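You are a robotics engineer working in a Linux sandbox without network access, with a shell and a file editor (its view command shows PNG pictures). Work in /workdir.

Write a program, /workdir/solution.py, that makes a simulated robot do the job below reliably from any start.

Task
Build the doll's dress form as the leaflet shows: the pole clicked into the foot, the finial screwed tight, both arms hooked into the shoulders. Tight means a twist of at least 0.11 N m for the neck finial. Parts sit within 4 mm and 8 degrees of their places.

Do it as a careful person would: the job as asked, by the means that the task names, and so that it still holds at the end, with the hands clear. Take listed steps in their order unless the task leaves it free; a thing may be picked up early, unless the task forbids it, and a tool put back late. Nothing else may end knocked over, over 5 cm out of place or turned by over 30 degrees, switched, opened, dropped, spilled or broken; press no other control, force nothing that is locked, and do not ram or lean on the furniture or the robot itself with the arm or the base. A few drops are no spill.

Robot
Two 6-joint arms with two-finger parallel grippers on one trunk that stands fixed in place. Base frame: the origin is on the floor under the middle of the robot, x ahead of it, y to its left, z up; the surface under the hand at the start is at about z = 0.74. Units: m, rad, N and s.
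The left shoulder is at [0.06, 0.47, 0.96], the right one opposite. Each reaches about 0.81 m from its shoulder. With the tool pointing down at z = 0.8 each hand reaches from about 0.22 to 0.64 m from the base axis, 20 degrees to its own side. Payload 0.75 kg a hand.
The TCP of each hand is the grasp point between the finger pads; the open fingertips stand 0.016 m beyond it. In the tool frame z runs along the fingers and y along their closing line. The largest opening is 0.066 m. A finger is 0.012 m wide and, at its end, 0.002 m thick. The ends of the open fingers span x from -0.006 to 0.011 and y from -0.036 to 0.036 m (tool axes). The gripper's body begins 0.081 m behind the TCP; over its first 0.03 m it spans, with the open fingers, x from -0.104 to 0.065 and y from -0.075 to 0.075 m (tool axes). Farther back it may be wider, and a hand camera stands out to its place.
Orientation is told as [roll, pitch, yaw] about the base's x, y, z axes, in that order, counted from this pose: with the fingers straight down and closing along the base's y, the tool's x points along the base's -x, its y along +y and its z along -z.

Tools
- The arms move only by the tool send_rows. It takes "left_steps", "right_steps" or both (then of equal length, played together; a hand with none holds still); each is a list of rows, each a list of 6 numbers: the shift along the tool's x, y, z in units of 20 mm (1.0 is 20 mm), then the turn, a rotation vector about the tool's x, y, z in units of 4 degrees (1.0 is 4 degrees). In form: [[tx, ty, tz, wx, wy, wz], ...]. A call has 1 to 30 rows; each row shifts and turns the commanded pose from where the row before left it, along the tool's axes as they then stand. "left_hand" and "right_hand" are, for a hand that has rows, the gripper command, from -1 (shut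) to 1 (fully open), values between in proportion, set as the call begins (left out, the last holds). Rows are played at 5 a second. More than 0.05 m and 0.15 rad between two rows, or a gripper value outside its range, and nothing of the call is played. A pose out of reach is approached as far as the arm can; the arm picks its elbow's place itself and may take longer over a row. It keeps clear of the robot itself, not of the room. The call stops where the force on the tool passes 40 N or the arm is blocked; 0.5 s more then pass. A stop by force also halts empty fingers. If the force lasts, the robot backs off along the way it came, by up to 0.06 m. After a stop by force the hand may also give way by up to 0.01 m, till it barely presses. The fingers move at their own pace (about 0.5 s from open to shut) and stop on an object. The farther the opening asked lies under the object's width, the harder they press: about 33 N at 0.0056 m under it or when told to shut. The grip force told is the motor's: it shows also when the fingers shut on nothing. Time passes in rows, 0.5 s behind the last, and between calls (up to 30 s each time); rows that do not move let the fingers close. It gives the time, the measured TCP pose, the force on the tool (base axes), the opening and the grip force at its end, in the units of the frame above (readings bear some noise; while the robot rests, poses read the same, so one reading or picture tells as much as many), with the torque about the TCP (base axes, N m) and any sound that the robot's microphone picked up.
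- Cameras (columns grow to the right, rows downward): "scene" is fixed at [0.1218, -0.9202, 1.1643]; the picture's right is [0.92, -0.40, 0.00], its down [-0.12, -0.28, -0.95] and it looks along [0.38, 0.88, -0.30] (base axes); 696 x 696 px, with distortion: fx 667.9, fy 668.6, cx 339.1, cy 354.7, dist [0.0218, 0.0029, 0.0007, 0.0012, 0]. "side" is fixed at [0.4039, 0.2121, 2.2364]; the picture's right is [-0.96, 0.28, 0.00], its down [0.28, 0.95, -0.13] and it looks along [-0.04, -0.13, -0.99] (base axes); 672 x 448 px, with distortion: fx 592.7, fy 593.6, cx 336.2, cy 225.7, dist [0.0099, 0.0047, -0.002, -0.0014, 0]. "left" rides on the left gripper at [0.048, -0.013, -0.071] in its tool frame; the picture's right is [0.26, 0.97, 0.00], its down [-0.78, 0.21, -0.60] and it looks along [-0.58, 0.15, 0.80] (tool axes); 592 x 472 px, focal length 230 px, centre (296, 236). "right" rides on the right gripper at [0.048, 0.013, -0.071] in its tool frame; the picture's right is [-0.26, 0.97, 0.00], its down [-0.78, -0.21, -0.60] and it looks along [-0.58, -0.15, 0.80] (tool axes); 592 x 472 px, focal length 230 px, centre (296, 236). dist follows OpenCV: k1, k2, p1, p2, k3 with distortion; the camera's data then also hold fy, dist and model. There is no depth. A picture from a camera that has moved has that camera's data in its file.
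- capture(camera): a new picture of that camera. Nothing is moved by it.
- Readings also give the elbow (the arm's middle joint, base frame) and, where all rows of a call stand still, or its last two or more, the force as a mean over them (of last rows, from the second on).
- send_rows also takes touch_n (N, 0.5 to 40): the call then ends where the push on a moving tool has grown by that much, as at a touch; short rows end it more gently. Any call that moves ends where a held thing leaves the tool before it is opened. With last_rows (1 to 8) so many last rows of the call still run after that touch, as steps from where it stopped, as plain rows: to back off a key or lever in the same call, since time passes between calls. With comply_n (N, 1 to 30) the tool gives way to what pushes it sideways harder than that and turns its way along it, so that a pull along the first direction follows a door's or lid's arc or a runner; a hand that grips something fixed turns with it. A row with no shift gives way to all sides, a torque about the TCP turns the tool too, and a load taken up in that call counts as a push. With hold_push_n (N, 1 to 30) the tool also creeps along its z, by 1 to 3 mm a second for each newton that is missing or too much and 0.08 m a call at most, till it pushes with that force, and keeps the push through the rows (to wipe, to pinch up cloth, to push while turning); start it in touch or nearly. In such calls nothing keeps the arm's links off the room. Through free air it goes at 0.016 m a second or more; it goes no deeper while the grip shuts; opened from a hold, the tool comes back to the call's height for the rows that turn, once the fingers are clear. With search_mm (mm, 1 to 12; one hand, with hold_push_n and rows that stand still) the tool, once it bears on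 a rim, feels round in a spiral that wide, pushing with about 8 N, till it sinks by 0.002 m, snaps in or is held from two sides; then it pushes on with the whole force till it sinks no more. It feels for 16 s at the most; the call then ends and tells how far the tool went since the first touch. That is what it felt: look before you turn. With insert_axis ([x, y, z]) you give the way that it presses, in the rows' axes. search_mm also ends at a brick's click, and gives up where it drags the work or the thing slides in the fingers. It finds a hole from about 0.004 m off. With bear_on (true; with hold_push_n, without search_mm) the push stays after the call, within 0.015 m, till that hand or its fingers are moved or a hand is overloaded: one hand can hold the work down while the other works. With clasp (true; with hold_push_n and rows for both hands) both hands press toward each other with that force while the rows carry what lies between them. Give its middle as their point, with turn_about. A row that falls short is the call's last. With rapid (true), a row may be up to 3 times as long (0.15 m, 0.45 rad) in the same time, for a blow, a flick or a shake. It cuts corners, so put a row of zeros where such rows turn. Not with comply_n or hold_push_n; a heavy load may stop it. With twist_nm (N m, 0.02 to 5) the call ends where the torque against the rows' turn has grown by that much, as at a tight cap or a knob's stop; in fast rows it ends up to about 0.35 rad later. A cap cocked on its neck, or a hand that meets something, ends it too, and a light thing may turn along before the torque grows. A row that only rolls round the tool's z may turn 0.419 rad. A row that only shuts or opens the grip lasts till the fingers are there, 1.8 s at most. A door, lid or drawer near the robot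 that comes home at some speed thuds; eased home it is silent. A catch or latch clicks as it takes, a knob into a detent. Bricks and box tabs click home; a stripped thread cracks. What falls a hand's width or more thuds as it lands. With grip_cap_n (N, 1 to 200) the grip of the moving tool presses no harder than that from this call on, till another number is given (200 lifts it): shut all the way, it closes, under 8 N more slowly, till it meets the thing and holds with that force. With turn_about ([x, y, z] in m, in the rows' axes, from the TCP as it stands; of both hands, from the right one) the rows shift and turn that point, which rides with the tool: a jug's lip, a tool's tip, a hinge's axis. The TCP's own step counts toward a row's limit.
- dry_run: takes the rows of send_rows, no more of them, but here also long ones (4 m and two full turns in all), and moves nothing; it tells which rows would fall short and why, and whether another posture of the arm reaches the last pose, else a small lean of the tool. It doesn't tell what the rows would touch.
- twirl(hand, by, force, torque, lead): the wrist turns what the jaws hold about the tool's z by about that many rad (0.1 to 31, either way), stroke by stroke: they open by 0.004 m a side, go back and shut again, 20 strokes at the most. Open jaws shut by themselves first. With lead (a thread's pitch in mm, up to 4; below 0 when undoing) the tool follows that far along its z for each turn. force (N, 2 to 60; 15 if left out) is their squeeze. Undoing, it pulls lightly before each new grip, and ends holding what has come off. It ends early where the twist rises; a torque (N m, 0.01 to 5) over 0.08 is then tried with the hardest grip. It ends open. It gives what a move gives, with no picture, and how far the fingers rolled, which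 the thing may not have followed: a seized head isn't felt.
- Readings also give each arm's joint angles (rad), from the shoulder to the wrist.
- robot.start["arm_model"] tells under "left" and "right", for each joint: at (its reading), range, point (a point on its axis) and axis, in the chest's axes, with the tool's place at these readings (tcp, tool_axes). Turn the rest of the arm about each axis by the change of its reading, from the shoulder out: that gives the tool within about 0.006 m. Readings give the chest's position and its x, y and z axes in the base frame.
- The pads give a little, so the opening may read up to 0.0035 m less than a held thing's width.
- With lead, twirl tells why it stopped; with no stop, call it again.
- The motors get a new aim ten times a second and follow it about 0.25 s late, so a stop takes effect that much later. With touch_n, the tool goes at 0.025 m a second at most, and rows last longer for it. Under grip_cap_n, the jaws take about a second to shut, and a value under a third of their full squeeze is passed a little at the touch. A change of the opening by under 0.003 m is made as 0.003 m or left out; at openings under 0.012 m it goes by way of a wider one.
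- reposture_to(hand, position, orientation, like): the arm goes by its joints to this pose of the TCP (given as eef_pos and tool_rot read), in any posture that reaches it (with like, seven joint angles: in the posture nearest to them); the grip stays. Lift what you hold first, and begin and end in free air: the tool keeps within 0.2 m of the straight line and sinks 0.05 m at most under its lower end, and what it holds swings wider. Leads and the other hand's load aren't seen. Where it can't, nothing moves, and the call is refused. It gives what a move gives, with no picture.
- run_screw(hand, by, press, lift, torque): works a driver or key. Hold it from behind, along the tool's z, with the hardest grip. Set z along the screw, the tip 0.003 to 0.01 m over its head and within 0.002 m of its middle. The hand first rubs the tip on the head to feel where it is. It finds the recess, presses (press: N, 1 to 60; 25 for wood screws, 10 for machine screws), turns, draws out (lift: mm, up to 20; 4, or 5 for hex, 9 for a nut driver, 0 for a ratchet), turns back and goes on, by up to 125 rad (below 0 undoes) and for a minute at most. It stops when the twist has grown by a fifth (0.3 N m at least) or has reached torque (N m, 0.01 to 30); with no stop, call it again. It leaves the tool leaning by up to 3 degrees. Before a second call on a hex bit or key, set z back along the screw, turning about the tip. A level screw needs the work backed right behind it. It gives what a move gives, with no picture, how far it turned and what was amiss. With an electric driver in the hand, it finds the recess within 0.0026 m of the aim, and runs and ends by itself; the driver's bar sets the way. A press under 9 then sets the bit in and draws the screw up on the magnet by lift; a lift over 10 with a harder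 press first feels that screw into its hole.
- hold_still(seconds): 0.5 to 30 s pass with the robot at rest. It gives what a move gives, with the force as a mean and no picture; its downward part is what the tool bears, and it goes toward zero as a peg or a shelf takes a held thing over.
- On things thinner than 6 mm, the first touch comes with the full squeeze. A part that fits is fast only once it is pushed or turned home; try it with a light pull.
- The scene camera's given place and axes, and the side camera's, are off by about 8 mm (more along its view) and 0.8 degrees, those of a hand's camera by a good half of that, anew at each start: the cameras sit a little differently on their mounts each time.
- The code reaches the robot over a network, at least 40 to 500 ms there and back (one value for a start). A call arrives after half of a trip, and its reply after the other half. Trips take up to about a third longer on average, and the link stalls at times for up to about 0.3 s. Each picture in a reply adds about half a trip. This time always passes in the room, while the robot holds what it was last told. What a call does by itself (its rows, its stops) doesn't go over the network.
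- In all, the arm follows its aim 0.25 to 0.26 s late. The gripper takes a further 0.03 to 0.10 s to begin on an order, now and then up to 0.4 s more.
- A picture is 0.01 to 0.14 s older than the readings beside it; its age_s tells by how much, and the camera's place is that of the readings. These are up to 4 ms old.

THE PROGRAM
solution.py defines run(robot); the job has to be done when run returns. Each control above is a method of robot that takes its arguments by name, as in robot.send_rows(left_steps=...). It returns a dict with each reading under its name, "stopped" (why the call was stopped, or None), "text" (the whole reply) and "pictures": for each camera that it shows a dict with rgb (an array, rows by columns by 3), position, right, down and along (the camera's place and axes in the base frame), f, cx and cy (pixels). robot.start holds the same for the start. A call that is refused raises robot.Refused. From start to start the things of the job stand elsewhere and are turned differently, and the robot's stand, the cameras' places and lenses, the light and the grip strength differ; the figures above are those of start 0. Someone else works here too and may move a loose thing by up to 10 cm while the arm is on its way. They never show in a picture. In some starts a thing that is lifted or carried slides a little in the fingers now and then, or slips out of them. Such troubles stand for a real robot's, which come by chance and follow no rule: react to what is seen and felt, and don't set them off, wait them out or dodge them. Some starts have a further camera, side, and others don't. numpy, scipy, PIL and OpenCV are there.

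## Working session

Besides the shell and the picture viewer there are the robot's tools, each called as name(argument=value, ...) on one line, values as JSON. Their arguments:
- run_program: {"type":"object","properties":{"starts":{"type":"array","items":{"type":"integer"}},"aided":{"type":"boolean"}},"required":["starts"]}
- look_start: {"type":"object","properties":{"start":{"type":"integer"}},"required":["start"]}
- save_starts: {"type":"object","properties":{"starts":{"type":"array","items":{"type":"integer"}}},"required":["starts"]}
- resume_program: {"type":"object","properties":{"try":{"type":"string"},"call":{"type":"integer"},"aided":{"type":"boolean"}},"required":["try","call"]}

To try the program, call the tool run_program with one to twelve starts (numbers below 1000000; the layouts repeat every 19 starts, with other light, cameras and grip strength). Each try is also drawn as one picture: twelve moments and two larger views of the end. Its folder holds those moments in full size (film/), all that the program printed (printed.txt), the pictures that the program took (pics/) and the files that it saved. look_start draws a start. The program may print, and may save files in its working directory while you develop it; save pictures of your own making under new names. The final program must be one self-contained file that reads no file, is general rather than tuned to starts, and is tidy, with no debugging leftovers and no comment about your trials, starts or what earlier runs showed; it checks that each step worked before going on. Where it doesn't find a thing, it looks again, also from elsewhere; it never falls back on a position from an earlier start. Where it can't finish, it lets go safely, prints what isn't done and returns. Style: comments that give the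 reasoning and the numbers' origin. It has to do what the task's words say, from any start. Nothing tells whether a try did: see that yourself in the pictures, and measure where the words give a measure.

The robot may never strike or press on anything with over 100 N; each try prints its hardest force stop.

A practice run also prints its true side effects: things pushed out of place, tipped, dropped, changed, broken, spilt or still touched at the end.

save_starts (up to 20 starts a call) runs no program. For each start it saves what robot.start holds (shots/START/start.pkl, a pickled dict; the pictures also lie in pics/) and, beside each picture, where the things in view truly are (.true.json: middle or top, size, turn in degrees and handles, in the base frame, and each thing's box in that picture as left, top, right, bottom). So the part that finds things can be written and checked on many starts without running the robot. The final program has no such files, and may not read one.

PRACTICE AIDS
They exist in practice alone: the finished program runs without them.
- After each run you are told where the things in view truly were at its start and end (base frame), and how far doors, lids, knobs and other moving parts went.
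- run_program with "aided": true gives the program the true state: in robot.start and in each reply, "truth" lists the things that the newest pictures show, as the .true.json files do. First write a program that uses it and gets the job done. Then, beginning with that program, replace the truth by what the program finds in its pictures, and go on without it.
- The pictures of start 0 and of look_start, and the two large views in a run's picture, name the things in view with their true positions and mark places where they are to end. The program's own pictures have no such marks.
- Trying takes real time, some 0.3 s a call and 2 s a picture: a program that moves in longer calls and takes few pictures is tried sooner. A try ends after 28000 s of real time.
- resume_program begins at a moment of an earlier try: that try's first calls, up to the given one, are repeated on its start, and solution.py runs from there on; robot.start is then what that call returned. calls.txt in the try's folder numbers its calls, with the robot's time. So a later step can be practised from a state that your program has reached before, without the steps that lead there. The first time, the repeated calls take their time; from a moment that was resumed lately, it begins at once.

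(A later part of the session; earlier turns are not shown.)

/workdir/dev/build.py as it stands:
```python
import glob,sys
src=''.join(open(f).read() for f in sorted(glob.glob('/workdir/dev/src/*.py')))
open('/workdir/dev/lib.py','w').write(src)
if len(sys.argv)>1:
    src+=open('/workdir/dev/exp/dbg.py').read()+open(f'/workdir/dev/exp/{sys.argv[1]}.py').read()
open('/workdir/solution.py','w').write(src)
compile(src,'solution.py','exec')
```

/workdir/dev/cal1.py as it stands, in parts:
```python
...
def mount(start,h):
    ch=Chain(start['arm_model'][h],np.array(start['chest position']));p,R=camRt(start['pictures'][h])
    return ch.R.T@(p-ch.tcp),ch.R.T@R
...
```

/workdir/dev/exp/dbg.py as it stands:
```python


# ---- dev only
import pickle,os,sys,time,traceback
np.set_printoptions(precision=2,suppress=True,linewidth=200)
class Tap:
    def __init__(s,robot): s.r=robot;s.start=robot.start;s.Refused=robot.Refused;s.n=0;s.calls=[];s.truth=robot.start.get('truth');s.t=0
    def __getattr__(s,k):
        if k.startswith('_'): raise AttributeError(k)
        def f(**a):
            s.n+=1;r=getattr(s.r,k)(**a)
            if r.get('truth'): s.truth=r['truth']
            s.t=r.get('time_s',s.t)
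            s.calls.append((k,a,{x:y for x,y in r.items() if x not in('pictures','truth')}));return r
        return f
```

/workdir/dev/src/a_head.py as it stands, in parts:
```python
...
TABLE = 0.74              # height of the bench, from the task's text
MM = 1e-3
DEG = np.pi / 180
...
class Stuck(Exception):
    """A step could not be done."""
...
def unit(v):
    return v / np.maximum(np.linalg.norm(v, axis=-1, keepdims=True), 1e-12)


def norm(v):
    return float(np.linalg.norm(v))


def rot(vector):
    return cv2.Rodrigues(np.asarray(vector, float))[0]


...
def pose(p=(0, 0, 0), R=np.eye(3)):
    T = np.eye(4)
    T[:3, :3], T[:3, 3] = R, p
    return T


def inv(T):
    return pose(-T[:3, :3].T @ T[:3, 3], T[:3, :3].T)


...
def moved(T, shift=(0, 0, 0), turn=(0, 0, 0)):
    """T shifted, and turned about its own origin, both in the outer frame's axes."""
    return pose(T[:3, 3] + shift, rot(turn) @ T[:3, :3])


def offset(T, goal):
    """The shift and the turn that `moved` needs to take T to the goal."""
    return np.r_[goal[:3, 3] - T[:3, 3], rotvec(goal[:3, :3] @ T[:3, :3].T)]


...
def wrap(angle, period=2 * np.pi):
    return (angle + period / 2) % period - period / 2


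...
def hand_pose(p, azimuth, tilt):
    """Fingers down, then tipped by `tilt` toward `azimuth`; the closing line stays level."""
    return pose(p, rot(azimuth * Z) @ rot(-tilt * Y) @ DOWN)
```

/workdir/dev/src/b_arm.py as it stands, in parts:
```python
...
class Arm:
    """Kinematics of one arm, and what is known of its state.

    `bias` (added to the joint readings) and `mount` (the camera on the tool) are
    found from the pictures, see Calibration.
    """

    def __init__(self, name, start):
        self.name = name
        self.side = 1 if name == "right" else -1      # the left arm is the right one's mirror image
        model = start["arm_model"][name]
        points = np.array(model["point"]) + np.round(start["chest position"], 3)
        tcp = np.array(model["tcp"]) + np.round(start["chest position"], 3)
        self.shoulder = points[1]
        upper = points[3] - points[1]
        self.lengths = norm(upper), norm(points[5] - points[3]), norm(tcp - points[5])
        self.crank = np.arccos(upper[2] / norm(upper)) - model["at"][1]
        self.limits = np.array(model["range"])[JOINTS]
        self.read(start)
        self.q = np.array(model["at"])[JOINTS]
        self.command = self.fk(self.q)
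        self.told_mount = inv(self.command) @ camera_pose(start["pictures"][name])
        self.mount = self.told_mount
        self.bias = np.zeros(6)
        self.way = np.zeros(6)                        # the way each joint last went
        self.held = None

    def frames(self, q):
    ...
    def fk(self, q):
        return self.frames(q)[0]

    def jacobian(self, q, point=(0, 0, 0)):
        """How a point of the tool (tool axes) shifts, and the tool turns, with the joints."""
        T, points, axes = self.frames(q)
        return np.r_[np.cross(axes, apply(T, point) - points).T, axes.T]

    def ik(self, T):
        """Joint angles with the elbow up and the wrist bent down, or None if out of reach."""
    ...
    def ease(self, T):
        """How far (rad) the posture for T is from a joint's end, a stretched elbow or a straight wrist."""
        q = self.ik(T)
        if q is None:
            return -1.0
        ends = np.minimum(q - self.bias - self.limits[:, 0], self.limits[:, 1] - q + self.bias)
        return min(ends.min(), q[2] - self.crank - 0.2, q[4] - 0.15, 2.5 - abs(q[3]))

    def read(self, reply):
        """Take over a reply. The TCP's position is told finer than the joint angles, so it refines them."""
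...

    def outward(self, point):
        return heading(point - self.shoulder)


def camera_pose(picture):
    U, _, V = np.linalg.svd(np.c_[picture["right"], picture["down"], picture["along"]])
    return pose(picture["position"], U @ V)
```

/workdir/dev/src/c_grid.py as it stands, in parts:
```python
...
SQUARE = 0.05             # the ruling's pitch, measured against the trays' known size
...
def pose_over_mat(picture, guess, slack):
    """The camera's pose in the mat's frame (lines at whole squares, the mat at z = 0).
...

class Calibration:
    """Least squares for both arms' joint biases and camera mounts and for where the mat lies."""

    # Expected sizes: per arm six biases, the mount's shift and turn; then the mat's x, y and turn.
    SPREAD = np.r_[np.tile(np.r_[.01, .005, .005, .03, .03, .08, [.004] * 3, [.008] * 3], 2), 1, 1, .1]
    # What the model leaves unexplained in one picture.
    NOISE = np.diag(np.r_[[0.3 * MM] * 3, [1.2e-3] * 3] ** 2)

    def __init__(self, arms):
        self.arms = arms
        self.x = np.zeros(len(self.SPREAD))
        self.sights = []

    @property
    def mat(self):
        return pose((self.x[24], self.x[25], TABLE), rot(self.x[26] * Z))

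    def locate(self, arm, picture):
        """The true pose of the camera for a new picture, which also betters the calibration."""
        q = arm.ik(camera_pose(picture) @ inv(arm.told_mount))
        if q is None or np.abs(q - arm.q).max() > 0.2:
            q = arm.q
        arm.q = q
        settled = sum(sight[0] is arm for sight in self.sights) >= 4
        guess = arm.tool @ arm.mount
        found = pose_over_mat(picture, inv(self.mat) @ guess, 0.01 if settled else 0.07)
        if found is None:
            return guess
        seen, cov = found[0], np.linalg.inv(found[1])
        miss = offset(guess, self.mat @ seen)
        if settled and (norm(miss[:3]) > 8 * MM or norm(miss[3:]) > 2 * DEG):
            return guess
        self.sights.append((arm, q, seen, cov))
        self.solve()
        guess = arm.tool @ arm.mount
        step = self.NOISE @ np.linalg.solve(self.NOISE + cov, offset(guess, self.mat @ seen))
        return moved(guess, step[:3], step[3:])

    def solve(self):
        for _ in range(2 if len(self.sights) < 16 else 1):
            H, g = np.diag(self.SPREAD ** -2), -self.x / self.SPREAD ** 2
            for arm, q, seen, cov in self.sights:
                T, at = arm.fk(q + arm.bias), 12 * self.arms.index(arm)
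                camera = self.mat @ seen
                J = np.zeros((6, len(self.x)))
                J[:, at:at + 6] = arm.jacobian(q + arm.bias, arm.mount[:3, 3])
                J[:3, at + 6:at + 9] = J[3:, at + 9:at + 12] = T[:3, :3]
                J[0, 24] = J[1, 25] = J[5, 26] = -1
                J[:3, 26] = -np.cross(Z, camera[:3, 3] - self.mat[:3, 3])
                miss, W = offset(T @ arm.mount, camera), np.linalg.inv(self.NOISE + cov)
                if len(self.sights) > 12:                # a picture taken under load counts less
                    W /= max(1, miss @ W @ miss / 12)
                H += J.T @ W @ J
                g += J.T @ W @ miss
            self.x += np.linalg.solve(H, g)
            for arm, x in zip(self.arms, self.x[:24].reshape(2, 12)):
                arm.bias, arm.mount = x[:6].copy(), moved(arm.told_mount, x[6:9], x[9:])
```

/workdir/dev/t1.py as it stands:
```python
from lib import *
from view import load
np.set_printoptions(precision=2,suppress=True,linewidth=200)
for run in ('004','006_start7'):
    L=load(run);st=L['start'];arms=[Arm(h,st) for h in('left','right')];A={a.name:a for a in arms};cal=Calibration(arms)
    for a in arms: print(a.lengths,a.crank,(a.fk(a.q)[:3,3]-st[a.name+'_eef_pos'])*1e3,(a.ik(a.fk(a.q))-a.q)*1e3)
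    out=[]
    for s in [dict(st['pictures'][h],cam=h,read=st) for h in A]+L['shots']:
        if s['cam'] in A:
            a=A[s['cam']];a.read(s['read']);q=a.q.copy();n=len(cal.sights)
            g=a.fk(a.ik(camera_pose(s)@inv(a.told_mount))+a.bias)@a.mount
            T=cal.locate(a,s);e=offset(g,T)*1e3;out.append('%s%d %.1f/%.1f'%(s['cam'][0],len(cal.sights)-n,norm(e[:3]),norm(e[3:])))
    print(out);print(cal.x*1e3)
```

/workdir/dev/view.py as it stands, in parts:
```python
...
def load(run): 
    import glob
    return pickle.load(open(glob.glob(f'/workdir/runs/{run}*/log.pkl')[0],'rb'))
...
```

View /workdir/pics/v.png

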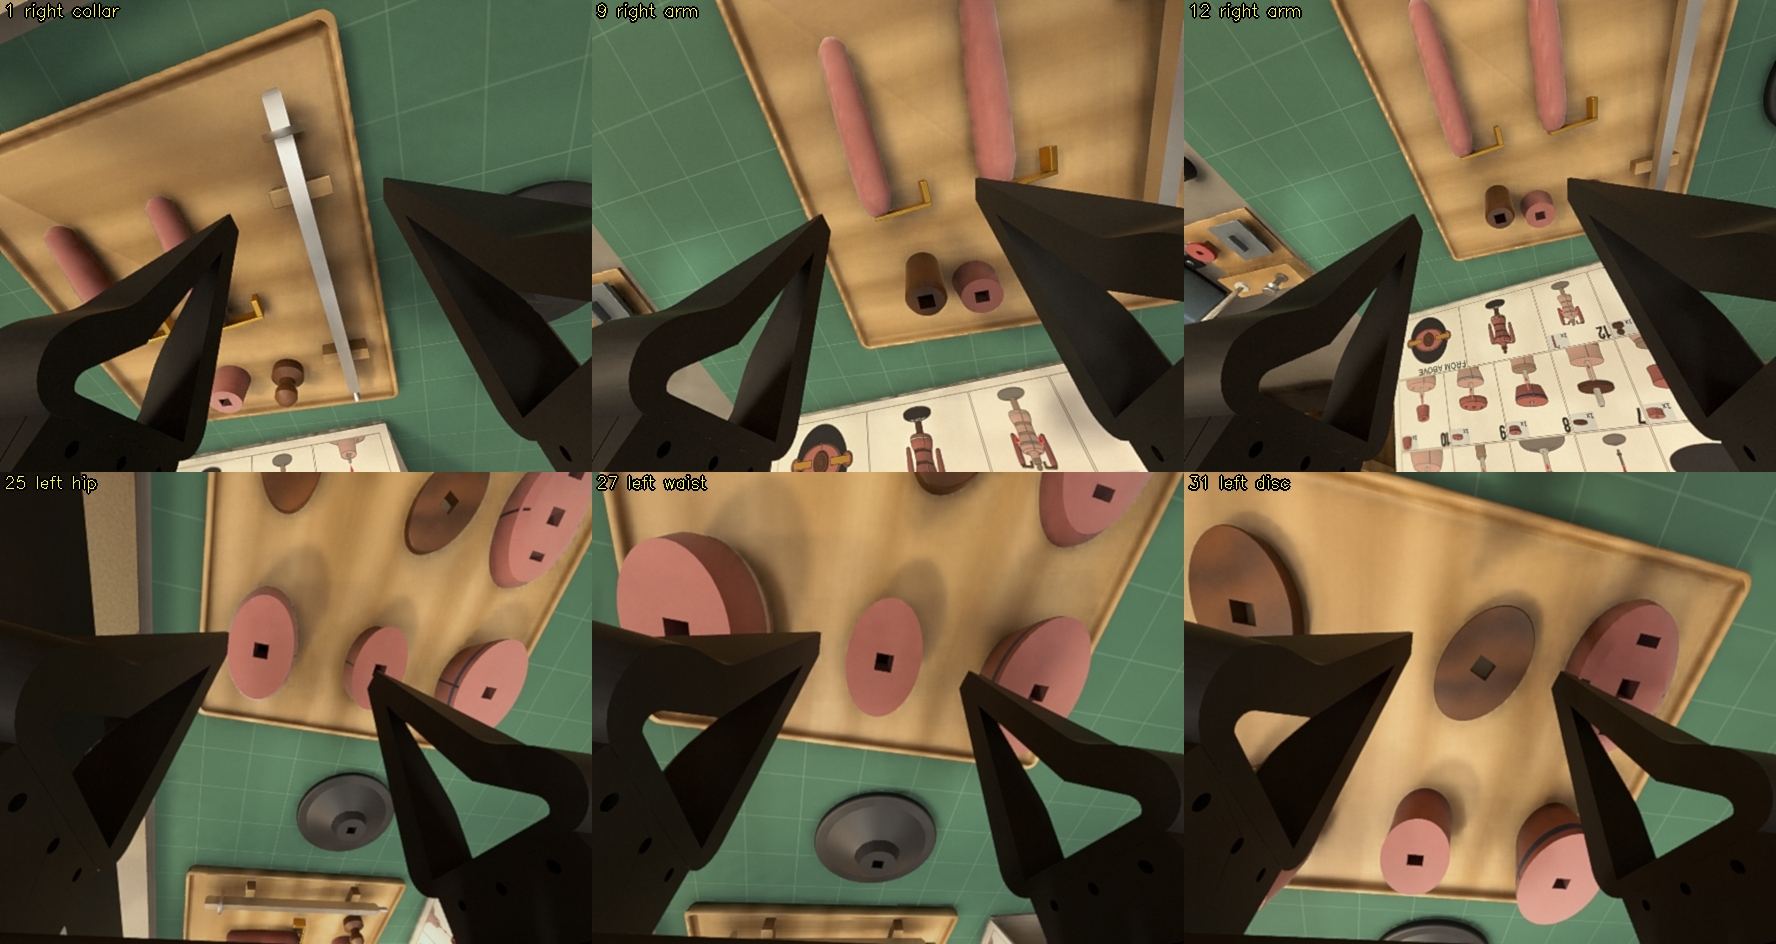

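View /workdir/pics/leaf3.png

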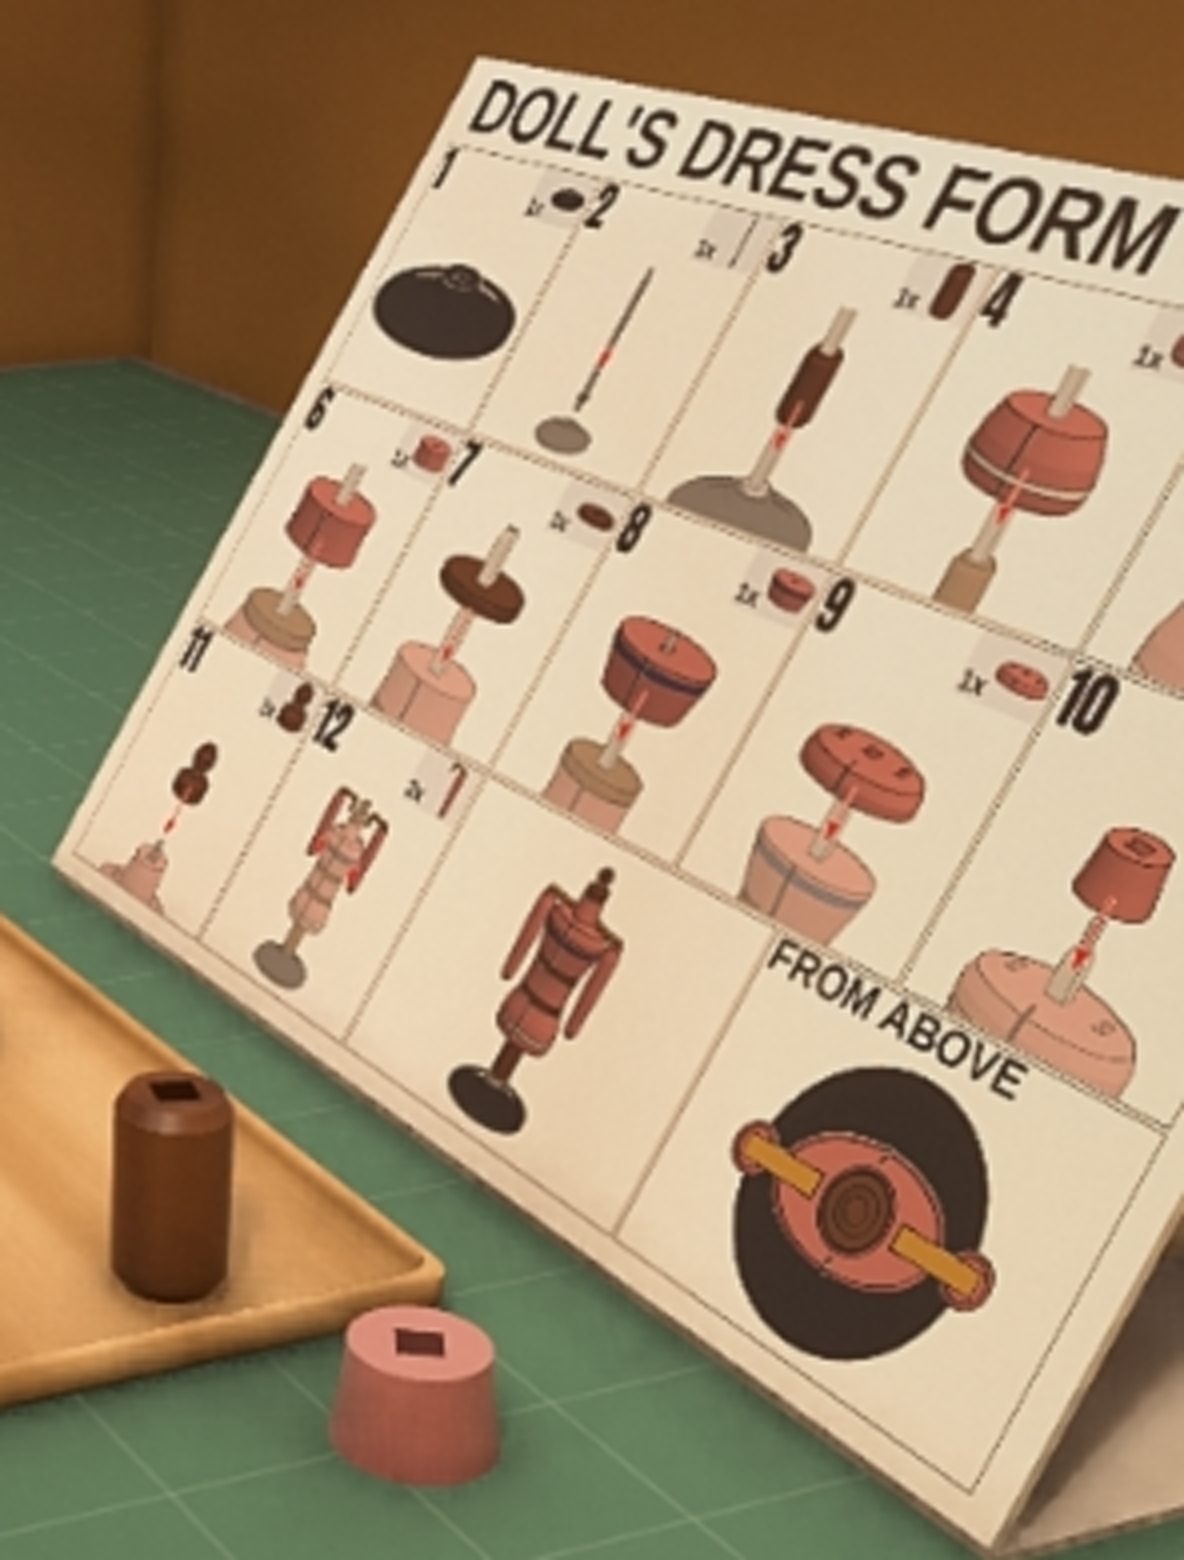

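```bash
cd /workdir; cat runs/004_start0/printed.txt | tail -40; python3 - <<'E'
import json,glob
for s in range(19):
    t=json.load(open(f'shots/{s}/pics/000_side.true.json'))['things']
    d={}
    for x in t: d.setdefault(x['name'],[]).append(x)
    F=d['dress form foot'][0]['centre'] if 'dress form foot' in d else None
    o=[f'{s:2d} F={F[:2] if F else None}']
    for k in ['pole sleeve','neck block','waist disc','shoulder block']:
        for x in d.get(k,[]): o.append(f"{k[:4]}({x['centre'][0]:.2f},{x['centre'][1]:.2f},{x['yaw']:.0f})")
    print(' '.join(o))
E
```

```text
ptop0 [0.36, -0.1, 0.9] [0.3593, -0.0999, 0.9047] [ 0.1 -0.3  0.1] [0.813 0.6   1.225 0.187 1.494 0.78 ] 
collar [0.33, -0.09, 0.81] [0.334, -0.0878, 0.819] [ 0.8 -0.8 -0.1] [0.866 0.681 1.389 0.209 1.232 0.778] 
collar [0.33, -0.09, 0.85] [0.3284, -0.0929, 0.8331] [-1.3  1.2 -0. ] [0.866 0.665 1.37  0.208 1.314 0.794] 
stud [0.49, -0.11, 0.83] [0.4873, -0.1101, 0.8352] [ 0.   0.2 -0.2] [ 0.691  0.684  1.323  0.033  0.876 -0.11 ] 
fin [0.5, -0.15, 0.82] [0.4987, -0.1479, 0.8242] [ 0.7 -0.2  0.3] [ 0.67   0.719  1.283 -0.119  0.995  0.723] 
neck [0.49, -0.21, 0.81] [0.4895, -0.2075, 0.8012] [ 0.   0.5 -0.1] [0.546 0.719 1.358 0.007 1.073 0.545] 
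neck [0.49, -0.21, 0.86] [0.4892, -0.2077, 0.8624] [ 0.4 -0.1 -0.1] [0.513 0.728 1.131 0.093 1.431 0.492] 
sleeve [0.52, -0.29, 0.84] [0.5203, -0.2862, 0.8459] [ 0.8 -0.2 -0.1] [0.351 0.728 1.189 0.073 1.381 0.332] 
arm [0.41, -0.25, 0.85] [0.4087, -0.2506, 0.8404] [-0.1  1.4 -0.2] [0.496 0.536 1.581 0.141 1.281 0.442] 
arm [0.41, -0.25, 0.8] [0.4126, -0.2471, 0.8087] [ 0.9 -0.6 -0.4] [0.499 0.585 1.611 0.147 1.166 0.429] 
arm [0.41, -0.16, 0.8] [0.409, -0.1612, 0.8029] [ 0.1  0.5 -0.7] [ 0.721  0.606  1.567  0.009  0.976 -0.843] 
arm [0.41, -0.25, 0.92] [0.4088, -0.2474, 0.9103] [-0.2  1.5  0.3] [0.564 0.293 1.689 0.012 1.183 0.552] 
tilt [0.4, -0.15, 0.92] [0.3982, -0.1508, 0.9239] [ 0.2 -0.1 -0.3] [ 0.485  0.258  1.916  1.012  0.829 -1.749] 
tilt [0.4, -0.15, 0.92] [0.4006, -0.1479, 0.9265] [ 0.4 -0.5  0. ] [ 0.346  0.555  2.053  1.873  1.401 -2.641] 
tilt [0.4, -0.25, 0.95] [0.4026, -0.1998, 0.9302] [ 1.   1.  45.4] [ 0.564  0.353  2.519  2.904  1.299 -3.056] 
park [0.3, -0.3, 1.0] [0.3651, -0.3085, 0.9867] [ 1.4 -0.6 45.1] [ 0.473 -0.024  1.848  0.023  1.307 -0.321] 
foot [0.42, 0.07, 0.81] [0.4219, 0.0717, 0.8144] [-0.  -0.2  0.3] [ 0.834  0.81   1.134 -0.003  1.194 -0.031] 
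foot [0.42, 0.07, 0.88] [0.4185, 0.0743, 0.8595] [1.7 1.3 0.2] [ 0.836  0.766  1.059 -0.003  1.353 -0.033] 
hip [0.32, 0.245, 0.88] [0.3206, 0.2443, 0.8746] [0.5 0.6 0.3] [ 0.815  0.26   1.902 -0.188  1.192 -0.663] 
hip [0.3, 0.245, 0.83] [0.3047, 0.2429, 0.8368] [-0.8 -0.8  0.2] [ 0.852  0.291  2.007 -0.202  1.031 -0.595] 
waist [0.4, 0.245, 0.82] [0.3991, 0.2452, 0.8249] [-0.5 -0.5  0.2] [ 0.682  0.49   1.716 -0.225  1.101 -0.766] 
chest [0.5, 0.245, 0.82] [0.4991, 0.2441, 0.8232] [-0.5 -0.3  0.1] [ 0.562  0.737  1.267 -0.227  1.279 -0.925] 
shoulder [0.5, 0.38, 0.81] [0.4964, 0.3783, 0.798] [ 0.   1.6 -0.4] [0.185 0.731 1.379 0.052 1.318 0.157] 
shoulder [0.5, 0.38, 0.8] [0.4974, 0.3795, 0.7891] [0.  1.5 0.7] [ 0.311  0.642  1.585 -0.279  1.042 -1.096] 
disc [0.42, 0.375, 0.8] [0.4196, 0.3751, 0.7931] [0.  1.2 0.3] [ 0.384  0.456  1.925 -0.302  0.904 -0.981] 
all [0.42, 0.32, 0.92] [0.4174, 0.3199, 0.9082] [ 0.2  1.5 -0.7] [0.339 0.429 1.532 0.115 1.539 0.302] 
 0 F=[0.43, 0.06] pole(0.52,-0.29,80) neck(0.50,-0.21,-90) wais(0.30,0.38,-90) wais(0.42,0.38,-115) shou(0.50,0.38,-90)
 1 F=[0.43, 0.01] pole(0.58,-0.28,-15) neck(0.49,-0.28,42) wais(0.34,0.34,38) wais(0.40,0.43,-176) shou(0.50,0.31,28)
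 2 F=[0.48, 0.01] pole(0.63,-0.39,12) neck(0.64,-0.33,-19) wais(0.36,0.34,158) wais(0.46,0.33,59) shou(0.55,0.33,-90)
 3 F=[0.43, 0.01] pole(0.49,-0.35,-105) neck(0.51,-0.42,-122) wais(0.30,0.33,89) wais(0.40,0.38,136) shou(0.50,0.35,-89)
 4 F=[0.43, 0.01] pole(0.60,-0.24,-10) neck(0.50,-0.26,-90) wais(0.32,0.35,73) wais(0.43,0.35,100) shou(0.50,0.33,-90)
 5 F=[0.43, 0.01] pole(0.58,-0.36,-13) neck(0.52,-0.46,46) wais(0.34,0.42,-166) wais(0.33,0.33,-145) shou(0.50,0.33,-90)
 6 F=[0.43, 0.01] pole(0.49,-0.36,101) neck(0.48,-0.26,-90) wais(0.28,0.31,-81) wais(0.38,0.36,-170) shou(0.50,0.33,-90)
 7 F=[0.38, 0.01] pole(0.49,-0.44,-107) neck(0.53,-0.33,-140) wais(0.27,0.37,3) wais(0.32,0.29,-4) shou(0.45,0.33,-90)
 8 F=[0.43, 0.11] pole(0.52,-0.17,-154) neck(0.58,-0.25,164) wais(0.30,0.43,-90) wais(0.35,0.53,-171) shou(0.50,0.43,-90)
 9 F=[0.48, 0.01] pole(0.64,-0.37,12) neck(0.55,-0.26,-90) wais(0.38,0.34,-115) wais(0.47,0.30,65) shou(0.55,0.33,-90)
10 F=[0.38, 0.11] pole(0.47,-0.21,-73) neck(0.53,-0.17,25) wais(0.25,0.43,-90) wais(0.37,0.40,-163) shou(0.45,0.43,-90)
11 F=[0.43, 0.11] pole(0.53,-0.32,122) neck(0.58,-0.19,144) wais(0.28,0.41,-107) wais(0.40,0.47,-2) shou(0.50,0.43,-90)
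12 F=[0.43, 0.01] pole(0.51,-0.42,-93) neck(0.58,-0.28,117) wais(0.32,0.32,42) wais(0.40,0.33,-90) shou(0.50,0.33,-90)
13 F=[0.53, 0.06] pole(0.64,-0.39,135) neck(0.62,-0.22,88) wais(0.44,0.39,-98) wais(0.52,0.41,89) shou(0.60,0.40,-93)
14 F=[0.43, 0.01] pole(0.55,-0.41,-170) neck(0.60,-0.34,90) wais(0.31,0.35,58) wais(0.41,0.32,45) shou(0.49,0.34,-88)
15 F=[0.53, 0.01] pole(0.64,-0.33,-120) neck(0.60,-0.26,-90) wais(0.48,0.34,-34) wais(0.54,0.43,-159) shou(0.60,0.33,-90)
16 F=[0.43, 0.01] pole(0.57,-0.28,157) neck(0.50,-0.26,-90) wais(0.37,0.34,-21) wais(0.41,0.43,-36) shou(0.50,0.33,-90)
17 F=[0.43, 0.01] pole(0.54,-0.34,-74) neck(0.50,-0.47,-77) wais(0.31,0.33,-36) wais(0.40,0.33,-90) shou(0.50,0.33,-90)
18 F=[0.43, 0.06] pole(0.59,-0.20,-163) neck(0.52,-0.23,10) wais(0.30,0.38,-90) wais(0.38,0.41,51) shou(0.50,0.38,-90)
```

```bash
cd /workdir/dev; python3 - <<'E'
import re
s=open('src/c_grid.py').read()
i=s.index('class Calibration')
s=s[:i]+'''class Calibration:
    """Least squares for both arms' joint biases and camera mounts and for where the mat lies."""

    # Expected sizes: per arm six biases, the mount's shift and turn; then the mat's x, y and turn.
    SPREAD = np.r_[np.tile(np.r_[.008, .005, .005, .03, .02, .08, [.004] * 3, [.008] * 3], 2), 1, 1, .01]
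    # What the model leaves unexplained in one picture.
    NOISE = np.diag(np.r_[[0.3 * MM] * 3, [1.2e-3] * 3] ** 2)

    def __init__(self, arms):
        self.arms = arms
        self.x = np.zeros(len(self.SPREAD))
        self.sights = []

    @property
    def mat(self):
        return pose((self.x[24], self.x[25], TABLE), rot(self.x[26] * Z))

    def count(self, arm):
        return sum(sight[0] is arm for sight in self.sights)

    def locate(self, arm, picture):
        """The true pose of the camera for a new picture, which also betters the calibration."""
        q = arm.ik(camera_pose(picture) @ inv(arm.told_mount))
        if q is not None and np.abs(q - arm.q).max() < 0.2:
            arm.q = q
        settled = self.count(arm) >= 5
        guess = arm.tool @ arm.mount
        found = pose_over_mat(picture, inv(self.mat) @ guess, 0.01 if settled else 0.07)
        if found is None:
            return guess
        seen, cov = found[0], np.linalg.inv(found[1])
        miss = offset(guess, self.mat @ seen)
        if settled and (norm(miss[:3]) > 8 * MM or norm(miss[3:]) > 2 * DEG):
            return guess
        if not settled:
            # All squares look alike. The camera's turn and height, which don't hang on that,
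            # first take out most of the arm's error; then the nearest square is the right one.
            self.solve(self.sights + [(arm, arm.q, seen, cov + np.diag([1, 1, 0, 0, 0, 0]))])
            place = (inv(self.mat) @ arm.tool @ arm.mount)[:2, 3]
            seen[:2, 3] = place + wrap(seen[:2, 3] - place, SQUARE)
        self.sights.append((arm, arm.q, seen, cov))
        self.solve(self.sights)
        guess = arm.tool @ arm.mount
        step = self.NOISE @ np.linalg.solve(self.NOISE + cov, offset(guess, self.mat @ seen))
        return moved(guess, step[:3], step[3:])

    def solve(self, sights):
        for _ in range(3 if len(sights) < 16 else 1):
            H, g = np.diag(self.SPREAD ** -2), -self.x / self.SPREAD ** 2
            for arm, q, seen, cov in sights:
                T, at = arm.fk(q + arm.bias), 12 * self.arms.index(arm)
                camera = self.mat @ seen
                J = np.zeros((6, len(self.x)))
                J[:, at:at + 6] = arm.jacobian(q + arm.bias, arm.mount[:3, 3])
                J[:3, at + 6:at + 9] = J[3:, at + 9:at + 12] = T[:3, :3]
                J[0, 24] = J[1, 25] = J[5, 26] = -1
                J[:3, 26] = -np.cross(Z, camera[:3, 3] - self.mat[:3, 3])
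                miss, W = offset(T @ arm.mount, camera), np.linalg.inv(self.NOISE + cov)
                if self.count(arm) > 6:                  # a picture taken under load counts less
                    W /= max(1, miss @ W @ miss / 12)
                H += J.T @ W @ J
                g += J.T @ W @ miss
            self.x += np.linalg.solve(H, g)
            for arm, x in zip(self.arms, self.x[:24].reshape(2, 12)):
                arm.bias, arm.mount = x[:6].copy(), moved(arm.told_mount, x[6:9], x[9:])
'''
open('src/c_grid.py','w').write(s)
E
python3 build.py; sed -i "s/for run in ('004','006_start7')/for run in ('004','006_start7','006_start15')/" t1.py; python3 t1.py
```

```text
(0.3058131128647036, 0.3000288486129292, 0.19971935309328426) 0.1959203281881276 [0.05 0.12 0.08] [ 0. -0.  0.  0.  0.  0.]
(0.3058145352987658, 0.2999747322692363, 0.19981564002850224) 0.19602211944201964 [-0.06 -0.09 -0.19] [ 0. -0.  0.  0. -0.  0.]
['l1 7.5/54.8', 'r1 4.5/31.0', 'r1 2.1/4.7', 'r1 1.0/2.3', 'r1 0.3/0.9', 'r1 2.0/8.0', 'r1 2.1/3.9', 'r1 0.3/1.1', 'r1 0.5/1.7', 'r1 0.5/1.4', 'r1 0.2/1.4', 'r1 0.4/1.7', 'r1 0.7/2.7', 'r1 0.6/1.1', 'r1 0.6/2.5', 'r0 0.0/0.0', 'r0 0.0/0.0', 'r1 0.2/0.7', 'l1 0.9/1.9', 'l1 0.7/1.1', 'l1 0.8/3.1', 'l1 0.5/1.3', 'l1 0.2/1.5', 'l1 0.3/1.2', 'l1 0.4/0.5', 'l1 0.4/1.1', 'l1 0.4/1.5', 'l1 0.4/1.1']
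[  5.71   1.21  -0.11 -23.07  -0.85 -34.07  -2.77  -2.32  -6.48  -6.99   2.77   0.93   4.85   0.19   0.09  -5.06 -13.62  28.17   4.75  -3.26  -0.3    1.79  -7.9    1.16   2.96 -21.75   2.29]
(0.3058014224950563, 0.2999990833319328, 0.19981013487808869) 0.19591073548775 [ 0.01 -0.17 -0.19] [ 0. -0.  0. -0.  0.  0.]
(0.3058045290704504, 0.2999794159604955, 0.19971452125471495) 0.19606217759922195 [-0.14 -0.12 -0.15] [ 0.  0. -0.  0.  0.  0.]
['l1 10.3/135.5', 'r1 5.6/62.2', 'l1 2.2/12.4', 'l1 1.3/2.6', 'l1 1.9/6.9', 'l1 0.4/4.3', 'l1 1.0/2.3', 'l1 0.7/3.0', 'l1 0.7/1.8', 'l1 0.9/1.1', 'l1 0.5/2.6', 'l1 0.4/3.5', 'l1 0.9/2.8', 'l1 0.4/3.8', 'l1 0.8/1.9', 'l1 0.3/1.6', 'l1 0.8/3.5', 'l1 0.6/1.3', 'r1 3.0/8.4', 'r1 1.9/3.6', 'r1 0.6/7.0', 'r1 0.6/2.6', 'r1 1.3/2.4', 'r1 0.3/0.8', 'r1 0.2/2.7', 'r1 0.4/1.6', 'r1 1.1/3.7', 'r1 0.5/1.9', 'r1 1.0/0.5', 'r1 0.6/2.2', 'r1 0.8/0.8', 'r1 0.1/0.9', 'r1 0.3/2.0', 'r1 0.5/2.6']
[  15.36    4.19    0.57  -35.95    3.84 -114.85    4.38    1.91   -4.39   -3.49   -1.81    0.57    0.06    2.17   -2.29   -4.61   25.17  -58.94   -1.5     0.37   -2.52   -3.23   -8.36   -0.74
   -1.15  -19.31   -5.44]
(0.30588321300784055, 0.3000012333307981, 0.19971534743228944) 0.19600841651990086 [ 0.04 -0.14  0.13] [ 0. -0. -0.  0.  0. -0.]
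(0.30585422998546224, 0.29997631573175904, 0.19971642396157607) 0.19587638131519597 [-0.09 -0.08 -0.03] [ 0. -0.  0. -0.  0.  0.]
['l1 4.1/21.3', 'r1 7.6/48.5', 'l1 5.2/13.6', 'l1 4.5/16.1', 'l1 1.5/2.3', 'l1 1.0/5.0', 'l1 1.0/2.8', 'l1 0.4/1.8', 'l1 0.7/1.0', 'l1 0.6/3.3', 'l1 0.6/1.9', 'l1 0.7/2.7', 'l1 0.7/2.5', 'l1 0.5/2.4', 'l1 0.3/1.6', 'l1 0.2/0.8', 'l1 0.6/3.9', 'l1 0.6/0.4', 'r1 2.6/5.3', 'r1 1.2/2.2', 'r1 0.3/5.1', 'r1 0.3/1.0', 'r1 0.5/0.3', 'r1 0.5/3.0', 'r1 0.5/1.0', 'r1 0.8/1.3', 'r1 0.2/1.1', 'r1 0.5/2.1', 'r1 0.3/1.4', 'r1 0.4/2.7', 'r1 0.4/1.1', 'r1 0.2/2.2', 'r1 0.3/0.9', 'r1 0.4/1.7']
[  2.04   1.86  -8.32 -11.77   1.18   7.79   0.65   0.45  -1.01 -12.2   -6.12  -0.2   -1.72   1.93  -1.82  12.46 -13.3  -47.04  -2.6    1.74   7.08  -2.08  -1.7   -0.94   4.4  -21.08   1.13]
```

```bash
cd /workdir/dev; cat > src/g_move.py <<'E'


# ---------------------------------------------------------------------------
# Moving the hands

class Body:
    """Both arms, moved in terms of where their tools truly are."""

    def __init__(self, robot):
        self.robot = robot
        self.left, self.right = self.arms = [Arm(name, robot.start) for name in ("left", "right")]
        self.calibration = Calibration(self.arms)
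        self.reply = robot.start

    def other(self, arm):
        return self.left if arm is self.right else self.right

    def hear(self, reply):
        self.reply = reply
        for arm in self.arms:
            arm.read(reply)

    def send(self, arm, commands, hand=None, **options):
        """Lead the commanded pose through `commands`. False if the robot stopped on the way."""
        rows, poses, T = [], [], arm.command
        for goal in commands:
            step = offset(T, goal)
            step /= (n := int(max(norm(step[:3]) / 0.048, norm(step[3:]) / 0.145)) + 1)
            for _ in range(n):
                rows.append(np.r_[step[:3] @ T[:3, :3] / 0.02, step[3:] @ T[:3, :3] / (4 * DEG)].tolist())
                poses.append(T := moved(T, step[:3], step[3:]))
        if hand is not None:
            options[arm.name + "_hand"] = float(hand)
        for i in range(0, len(rows), 30):
            self.hear(self.robot.send_rows(**{arm.name + "_steps": rows[i:i + 30]}, **options))
            arm.command = poses[:i + 30][-1]
            if self.reply["stopped"]:
                arm.command = arm.fk(arm.q)
                return False
        return True

    def follow(self, arm, path, rest=1, **options):
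        """Take the true joint angles along `path`, each joint's command leading by its friction."""
        commands, q, run = [], arm.q + arm.bias, np.zeros(6)
        turning = q.copy()
        for goal in path:
            going = np.abs(goal - turning) > 1e-3
            way = np.where(going, np.sign(goal - turning), arm.way)
            run = np.where(way == arm.way, run, 0) + np.abs(goal - q)
            arm.way, q, turning = way, goal, np.where(going, goal, turning)
            commands.append(arm.fk(goal - arm.bias + arm.lag))
        done = self.send(arm, commands + commands[-1:] * rest, **options)
        return done

    def line(self, arm, goal, pace=0.03):
        start = arm.tool
        step = offset(start, goal)
        n = int(max(norm(step[:3]) / pace, norm(step[3:]) / (4 * pace))) + 1
        path = [arm.ik(moved(start, k * step[:3], k * step[3:])) for k in np.arange(1, n + 1) / n]
        if any(q is None for q in path):
            raise Stuck("a pose is out of reach")
        return path

    def arc(self, arm, goal, pace=0.03):
        start, end = arm.q + arm.bias, arm.ik(goal)
        if end is None:
            raise Stuck("a pose is out of reach")
        step = offset(arm.tool, goal)
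        n = int(1.3 * max(norm(step[:3]) / pace, np.abs(end - start).max() / (4 * pace))) + 1
        t = np.arange(1, n + 1) / n
        return start + np.outer(t - 0.5 * np.sin(2 * np.pi * t) / (2 * np.pi), end - start)

    def glide(self, arm, goal, pace=0.03, **options):
        return self.follow(arm, self.line(arm, goal, pace), **options)

    def swing(self, arm, goal, pace=0.035, **options):
        return self.follow(arm, self.arc(arm, goal, pace), **options)

    def grip(self, arm, gap, rows=3, **options):
        self.send(arm, [arm.command] * rows, hand=np.clip(2 * gap / 0.066 - 1, -1, 1), **options)

    def shoot(self, arm):
        picture = self.robot.capture(camera=arm.name)["pictures"][arm.name]
        return picture, self.calibration.locate(arm, picture)
E
python3 - <<'E'
s=open('/workdir/dev/src/b_arm.py').read()
s=s.replace('''        self.held = None
''','''        self.friction = np.array([3, 19, 11, 5, 5, 5]) * 1e-3
        self.droop = np.array([0, -4, -4, 0, 0, 0]) * 1e-3
        self.held = None
''')
s=s.replace('''    def outward(''','''    @property
    def lag(self):
        """How far each joint comes to rest behind its command."""
        return self.droop + self.way * self.friction

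    def outward(''')
open('/workdir/dev/src/b_arm.py','w').write(s)
E
cat > exp/dbg.py <<'E'


# ---- dev only
import pickle,os,sys,time,traceback,copy
np.set_printoptions(precision=2,suppress=True,linewidth=200)
class Tap:
    def __init__(s,robot): s.r=robot;s.start=robot.start;s.Refused=robot.Refused;s.n=0;s.calls=[];s.truth=robot.start.get('truth');s.t=0;s.body=None;s.shots=[];s.tag=''
    def __getattr__(s,k):
        if k.startswith('_'): raise AttributeError(k)
        def f(**a):
            s.n+=1;r=getattr(s.r,k)(**a)
            if r.get('truth'): s.truth=r['truth']
            s.t=r.get('time_s',s.t)
            if r.get('stopped'): print('  [%d] STOPPED'%s.n,r['stopped'])
            for l in r.get('text','').split('\n'):
                if 'sound' in l.lower() or 'hear' in l.lower(): print('  [%d]'%s.n,l[:200])
            s.calls.append((k,a,{x:y for x,y in r.items() if x not in('pictures','truth')}));return r
        return f
class Dev(Body):
    def __init__(s,robot):
        Body.__init__(s,robot);s.moves=[];s.shots=[]
    def send(s,arm,commands,**k):
        q0=arm.q.copy();ok=Body.send(s,arm,commands,**k)
        s.moves.append(dict(n=s.robot.n,arm=arm.name,q0=q0,q=arm.q.copy(),cmd=arm.ik(arm.command),way=arm.way.copy(),force=arm.force,torque=s.reply[arm.name+'_torque'],k=k,rows=len(commands),gap=arm.gap,tag=s.robot.tag));return ok
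    def shoot(s,arm,tag=''):
        n=len(s.calibration.sights);p,T=Body.shoot(s,arm)
        s.shots.append(dict(p,cam=arm.name,tag=tag or s.robot.tag,T=T,grid=len(s.calibration.sights)>n,q={a.name:a.q.copy() for a in s.arms},tool={a.name:a.tool for a in s.arms},gap={a.name:a.gap for a in s.arms},mount=arm.mount,truth=s.robot.truth,n=s.robot.n));return p,T
    def scene(s,tag='',cam='scene'):
        p=s.robot.capture(camera=cam)['pictures'][cam];s.shots.append(dict(p,cam=cam,tag=tag,truth=s.robot.truth,n=s.robot.n))
    def save(s):
        pickle.dump(dict(moves=s.moves,shots=s.shots,start=s.robot.start,calls=s.robot.calls,x=s.calibration.x,arms={a.name:dict(bias=a.bias,mount=a.mount) for a in s.arms}),open('log.pkl','wb'))
    def keep(s,name,**extra):
        r,m,sh=s.robot,s.moves,s.shots;s.robot=None;s.moves=[];s.shots=[]
        d=dict(s.__dict__,extra=extra);d['reply']={k:v for k,v in s.reply.items() if k!='pictures'}
        st=dict(arms=[dict(a.__dict__) for a in s.arms],x=s.calibration.x,sights=[(s.arms.index(a),*o) for a,*o in s.calibration.sights],extra=extra,start={k:v for k,v in r.start.items()})
        pickle.dump(st,open(f'ck_{name}.pkl','wb'));print('CHECKPOINT',name,'call',r.n);s.robot,s.moves,s.shots=r,m,sh
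def restore(robot,path):
    st=pickle.load(open(path,'rb'));now=robot.start;t=Tap(robot);t.start=st['start'];b=Dev(t)
    for a,d in zip(b.arms,st['arms']): a.__dict__.update(d)
    b.calibration.x=st['x'];b.calibration.sights=[(b.arms[i],*o) for i,*o in st['sights']]
    if 'left_eef_pos' in now: b.hear(now)
    return b,st['extra']
def things(truth):
    d={}
    for x in (truth['things'] if isinstance(truth,dict) else truth): d.setdefault(x['name'],[]).append(x)
    return d
def err(arm,T): 
    e=offset(T,arm.tool)*1e3;return np.round(e,1)
E
cat > exp/e1.py <<'E'
def trim(b,arm,T,n=3,tol=.7e-3):
    for i in range(n):
        e=offset(T,arm.tool)
        if norm(e[:2])<tol and abs(e[2])<2*tol and norm(e[3:])<0.01: break
        qc=arm.ik(arm.command);arm.droop=qc-arm.q-arm.way*arm.friction
        b.follow(arm,[arm.ik(T)]);print('    trim',err(arm,T))
def run(robot):
    b=Dev(Tap(robot));L,R=b.arms
    try:
        D=things(b.robot.truth);F=np.array(D['dress form foot'][0]['centre'])
        for a in b.arms: b.calibration.locate(a,robot.start['pictures'][a.name])
        for a,s in((R,-1),(L,1)):
            for x,y,z,az,t in[(.36,.25,.95,0,0),(.40,.2,.90,-40,-15),(.42,.25,.88,-70,20),(.45,.38,.9,20,-20),(.35,.4,.85,0,25),(.42,.15,.86,-45,35),(.33,.3,.97,-20,0)]:
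                T=hand_pose((x,y*s,z),az*s*DEG,t*DEG);b.swing(a,T,rest=2);b.shoot(a,'cal');print(a.name,err(a,T),a.ease(T).round(2))
        print(b.calibration.x*1e3)
        # gripper portraits
        P=np.array([.38,-.06,.9])
        def aim(a,target,az,tilt,dist):
            T=hand_pose((0,0,0),az*DEG,tilt*DEG);C=T@a.mount
            d=unit(C[:3,2]-0.28*C[:3,1])
            return pose(target-dist*d-C[:3,3],T[:3,:3])
        for az in(90,0):
            b.swing(R,hand_pose(P,az*DEG,0),rest=2)
            T=aim(L,P+[0,0,.05],-60,30,.24);print('ease',L.ease(T));b.swing(L,T,rest=2);b.shoot(L,'portrait')
            b.shoot(R,'own')
            b.grip(R,0.0);b.shoot(L,'shut');b.shoot(R,'shut')
            b.grip(R,0.03);b.shoot(R,'half');b.grip(R,.066)
            T=aim(L,P+[0,0,.05],-100,35,.24);print('ease',L.ease(T));b.swing(L,T,rest=2);b.shoot(L,'portrait')
        b.grip(L,0);b.shoot(L,'shut');b.grip(L,.03);b.shoot(L,'half');b.grip(L,.066)
        b.swing(L,hand_pose((.33,.3,.97),-20*DEG,0))
        # pole
        c=np.array(D['square pole'][0]['centre']);G=hand_pose(c+[-.01,0,.004],0,-12*DEG);print('ease',R.ease(G))
        b.swing(R,moved(G,(0,0,.06)),hand=0);b.shoot(R,'over pole')
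        b.glide(R,G,.015);print(err(R,G));trim(b,R,G);b.shoot(R,'at pole')
        b.grip(R,0,rows=5);print('gap',R.gap,b.reply['right_grip_force'],err(R,G));b.shoot(R,'gripped')
        pole=pose(c-[.129,0,0],rot([0,np.pi/2,0]));held=inv(R.tool)@pole
        b.glide(R,moved(G,(0,0,.1)),.02);b.shoot(R,'lifted');print(things(b.robot.truth).get('square pole'))
        up=pose(F+[0,0,.014+.03],rot([0,0,np.pi/2]))@inv(held);print('ease',R.ease(up),R.ik(up))
        b.swing(R,moved(up,(0,-.03,.08)));b.scene('upright');b.glide(R,up,.015);print(err(R,up));trim(b,R,up);b.shoot(R,'over foot');print(things(b.robot.truth).get('square pole'))
        T=aim(L,F+[0,0,.04],-50,10,.15);print('ease',L.ease(T));b.swing(L,T,rest=2);b.shoot(L,'over foot');b.scene('over foot')
        b.grip(L,.066,rows=1)
        b.keep('pole',held=held,F=F)
    except Exception: traceback.print_exc(file=sys.stdout)
    b.save()
E
python3 build.py e1
```

```text
(no output)
```

run_program(starts=[0], aided=true)

```text
start 0: the program ran to its end; ended at 127 s after 80 calls; force stops 0; side effects: df pole is still touched; picture: runs/008_start0/film.png
truly, at the start (base frame, m): dress form foot middle [0.43, 0.06, 0.754], turned -90.0 degrees; pole sleeve middle [0.524, -0.291, 0.77], turned 80.0 degrees; hip block middle [0.3, 0.245, 0.768], turned -90.0 degrees; waist disc middle [0.3, 0.38, 0.749], turned -90.0 degrees; waist block middle [0.4, 0.245, 0.759], turned -90.0 degrees; waist disc middle [0.421, 0.375, 0.749], turned -115.0 degrees; chest block middle [0.5, 0.245, 0.763], turned -90.0 degrees; shoulder block middle [0.5, 0.38, 0.755], turned -90.0 degrees; neck block middle [0.5, -0.21, 0.757], turned -90.0 degrees; padded arm middle [0.365, -0.173, 0.753],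 turned -90.0 degrees; padded arm middle [0.365, -0.258, 0.753], turned -90.0 degrees; square pole middle [0.402, -0.09, 0.762], turned -90.0 degrees; neck finial middle [0.5, -0.15, 0.761], turned -90.0 degrees; form block tray middle [0.4, 0.31, 0.746], turned -90.0 degrees; form fittings tray middle [0.4, -0.19, 0.748], turned -90.0 degrees
truly, at the end (base frame, m): dress form foot middle [0.43, 0.06, 0.754], turned -90.0 degrees; pole sleeve middle [0.524, -0.291, 0.77], turned 80.0 degrees; hip block middle [0.3, 0.245, 0.768], turned -90.0 degrees; waist disc middle [0.3, 0.38, 0.749], turned -90.0 degrees; waist block middle [0.4, 0.245, 0.759], turned -90.0 degrees; waist disc middle [0.421, 0.375, 0.749], turned -115.0 degrees; chest block middle [0.5, 0.245, 0.763], turned -90.0 degrees; shoulder block middle [0.5, 0.38, 0.755], turned -90.0 degrees; neck block middle [0.5, -0.21, 0.757], turned -90.0 degrees; padded arm middle [0.365, -0.173, 0.753], turned -90.0 degrees; padded arm middle [0.365, -0.258, 0.753], turned -90.0 degrees; square pole middle [0.431, 0.053, 0.931], turned -1.0 degrees; neck finial middle [0.5, -0.15, 0.761], turned -90.0 degrees; form block tray middle [0.4, 0.31, 0.746], turned -90.0 degrees; form fittings tray middle [0.4, -0.19, 0.748], turned -90.0 degrees; leaflet middle [0.73, -0.265, 0.873], turned -83.0 degrees
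right [-1.6  2.1  0.5  7.1  1.4 -7.8] 0.97
right [ 1.   2.3  0.4  7.5 -3.   3.8] 0.68
right [-1.9  1.7 -1.5  7.5  8.3 -4.5] 0.6
right [ 1.5  0.9 -1.2  9.4 -1.3 -0.1] 0.7
right [-0.3  2.   2.4 13.6 -5.6 -1.4] 0.15
right [ 2.9  4.5  3.6  8.8 -5.   1.4] 0.07
right [  2.4   1.6   4.6  14.2 -12.3  -0.6] 0.93
left [-1.1 -1.5 -0.4 -6.   1.8  2.8] 0.98
left [ 0.7 -3.2 -0.5 -0.6 -8.7 -3.9] 0.7
left [ 0.5  1.1  0.3 -2.4 -6.3  4.2] 0.6
left [ 2.   0.8 -0.7 -9.6 -5.9  0.2] 0.72
left [  1.1  -0.2   3.1 -13.6 -10.7   2.3] 0.15
left [ 2.3 -1.7  3.7 -5.5 -6.9 -2. ] 0.07
left [  1.3   0.1   4.1 -11.9 -16.8   3.2] 0.95
[  4.23   1.11   0.2  -21.79  -1.04 -36.56  -2.35  -2.94  -6.46  -8.85   1.7    1.05   5.61  -0.18   2.18  -5.34 -14.93  29.65   4.66  -3.57  -0.49   1.54  -8.79   1.23   2.87 -21.53   1.71]
ease 0.8553282608413183
ease 0.8241023404819356
ease 0.8552494032664922
ease 0.8239356932421391
ease 0.33737630856556683
[ 0.3  0.9 -1.3  3.5 -0.8 -0. ]
    trim [ -1.4  -2.4  -0.9 -13.7   8.1  -3.7]
    trim [ 0.5  0.8 -1.2  5.6 -1.5  3.8]
    trim [-0.2 -0.5 -1.8 -1.8 -0.  -0.3]
gap 0.0092 32.6 [-0.8 -1.8 -0.8 -8.2  2.5 -2.9]
[{'name': 'square pole', 'centre': [0.404, -0.09, 0.863], 'size': [0.024, 0.024, 0.258], 'yaw': -90.0, 'tilt': 90, 'foot_top_z': [0.851, 0.876]}]
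ease 0.44085359840049587 [ 0.73  0.78  1.41  1.85  0.85 -2.21]
[ 0.5  1.3  4.  -5.3 -6.2 -3.5]
    trim [-0.3 -1.  -2.4  6.7  1.5  6.1]
    trim [ -1.   -1.2  -7.7 -14.1  13.3  -2.8]
    trim [  0.7   2.3   5.1   8.9 -12.1   1.2]
[{'name': 'square pole', 'centre': [0.431, 0.062, 0.935], 'size': [0.024, 0.024, 0.258], 'yaw': -1.0, 'tilt': 1, 'foot_top_z': [0.806, 1.064]}]
ease 0.5951703770359039
CHECKPOINT pole call 80
```

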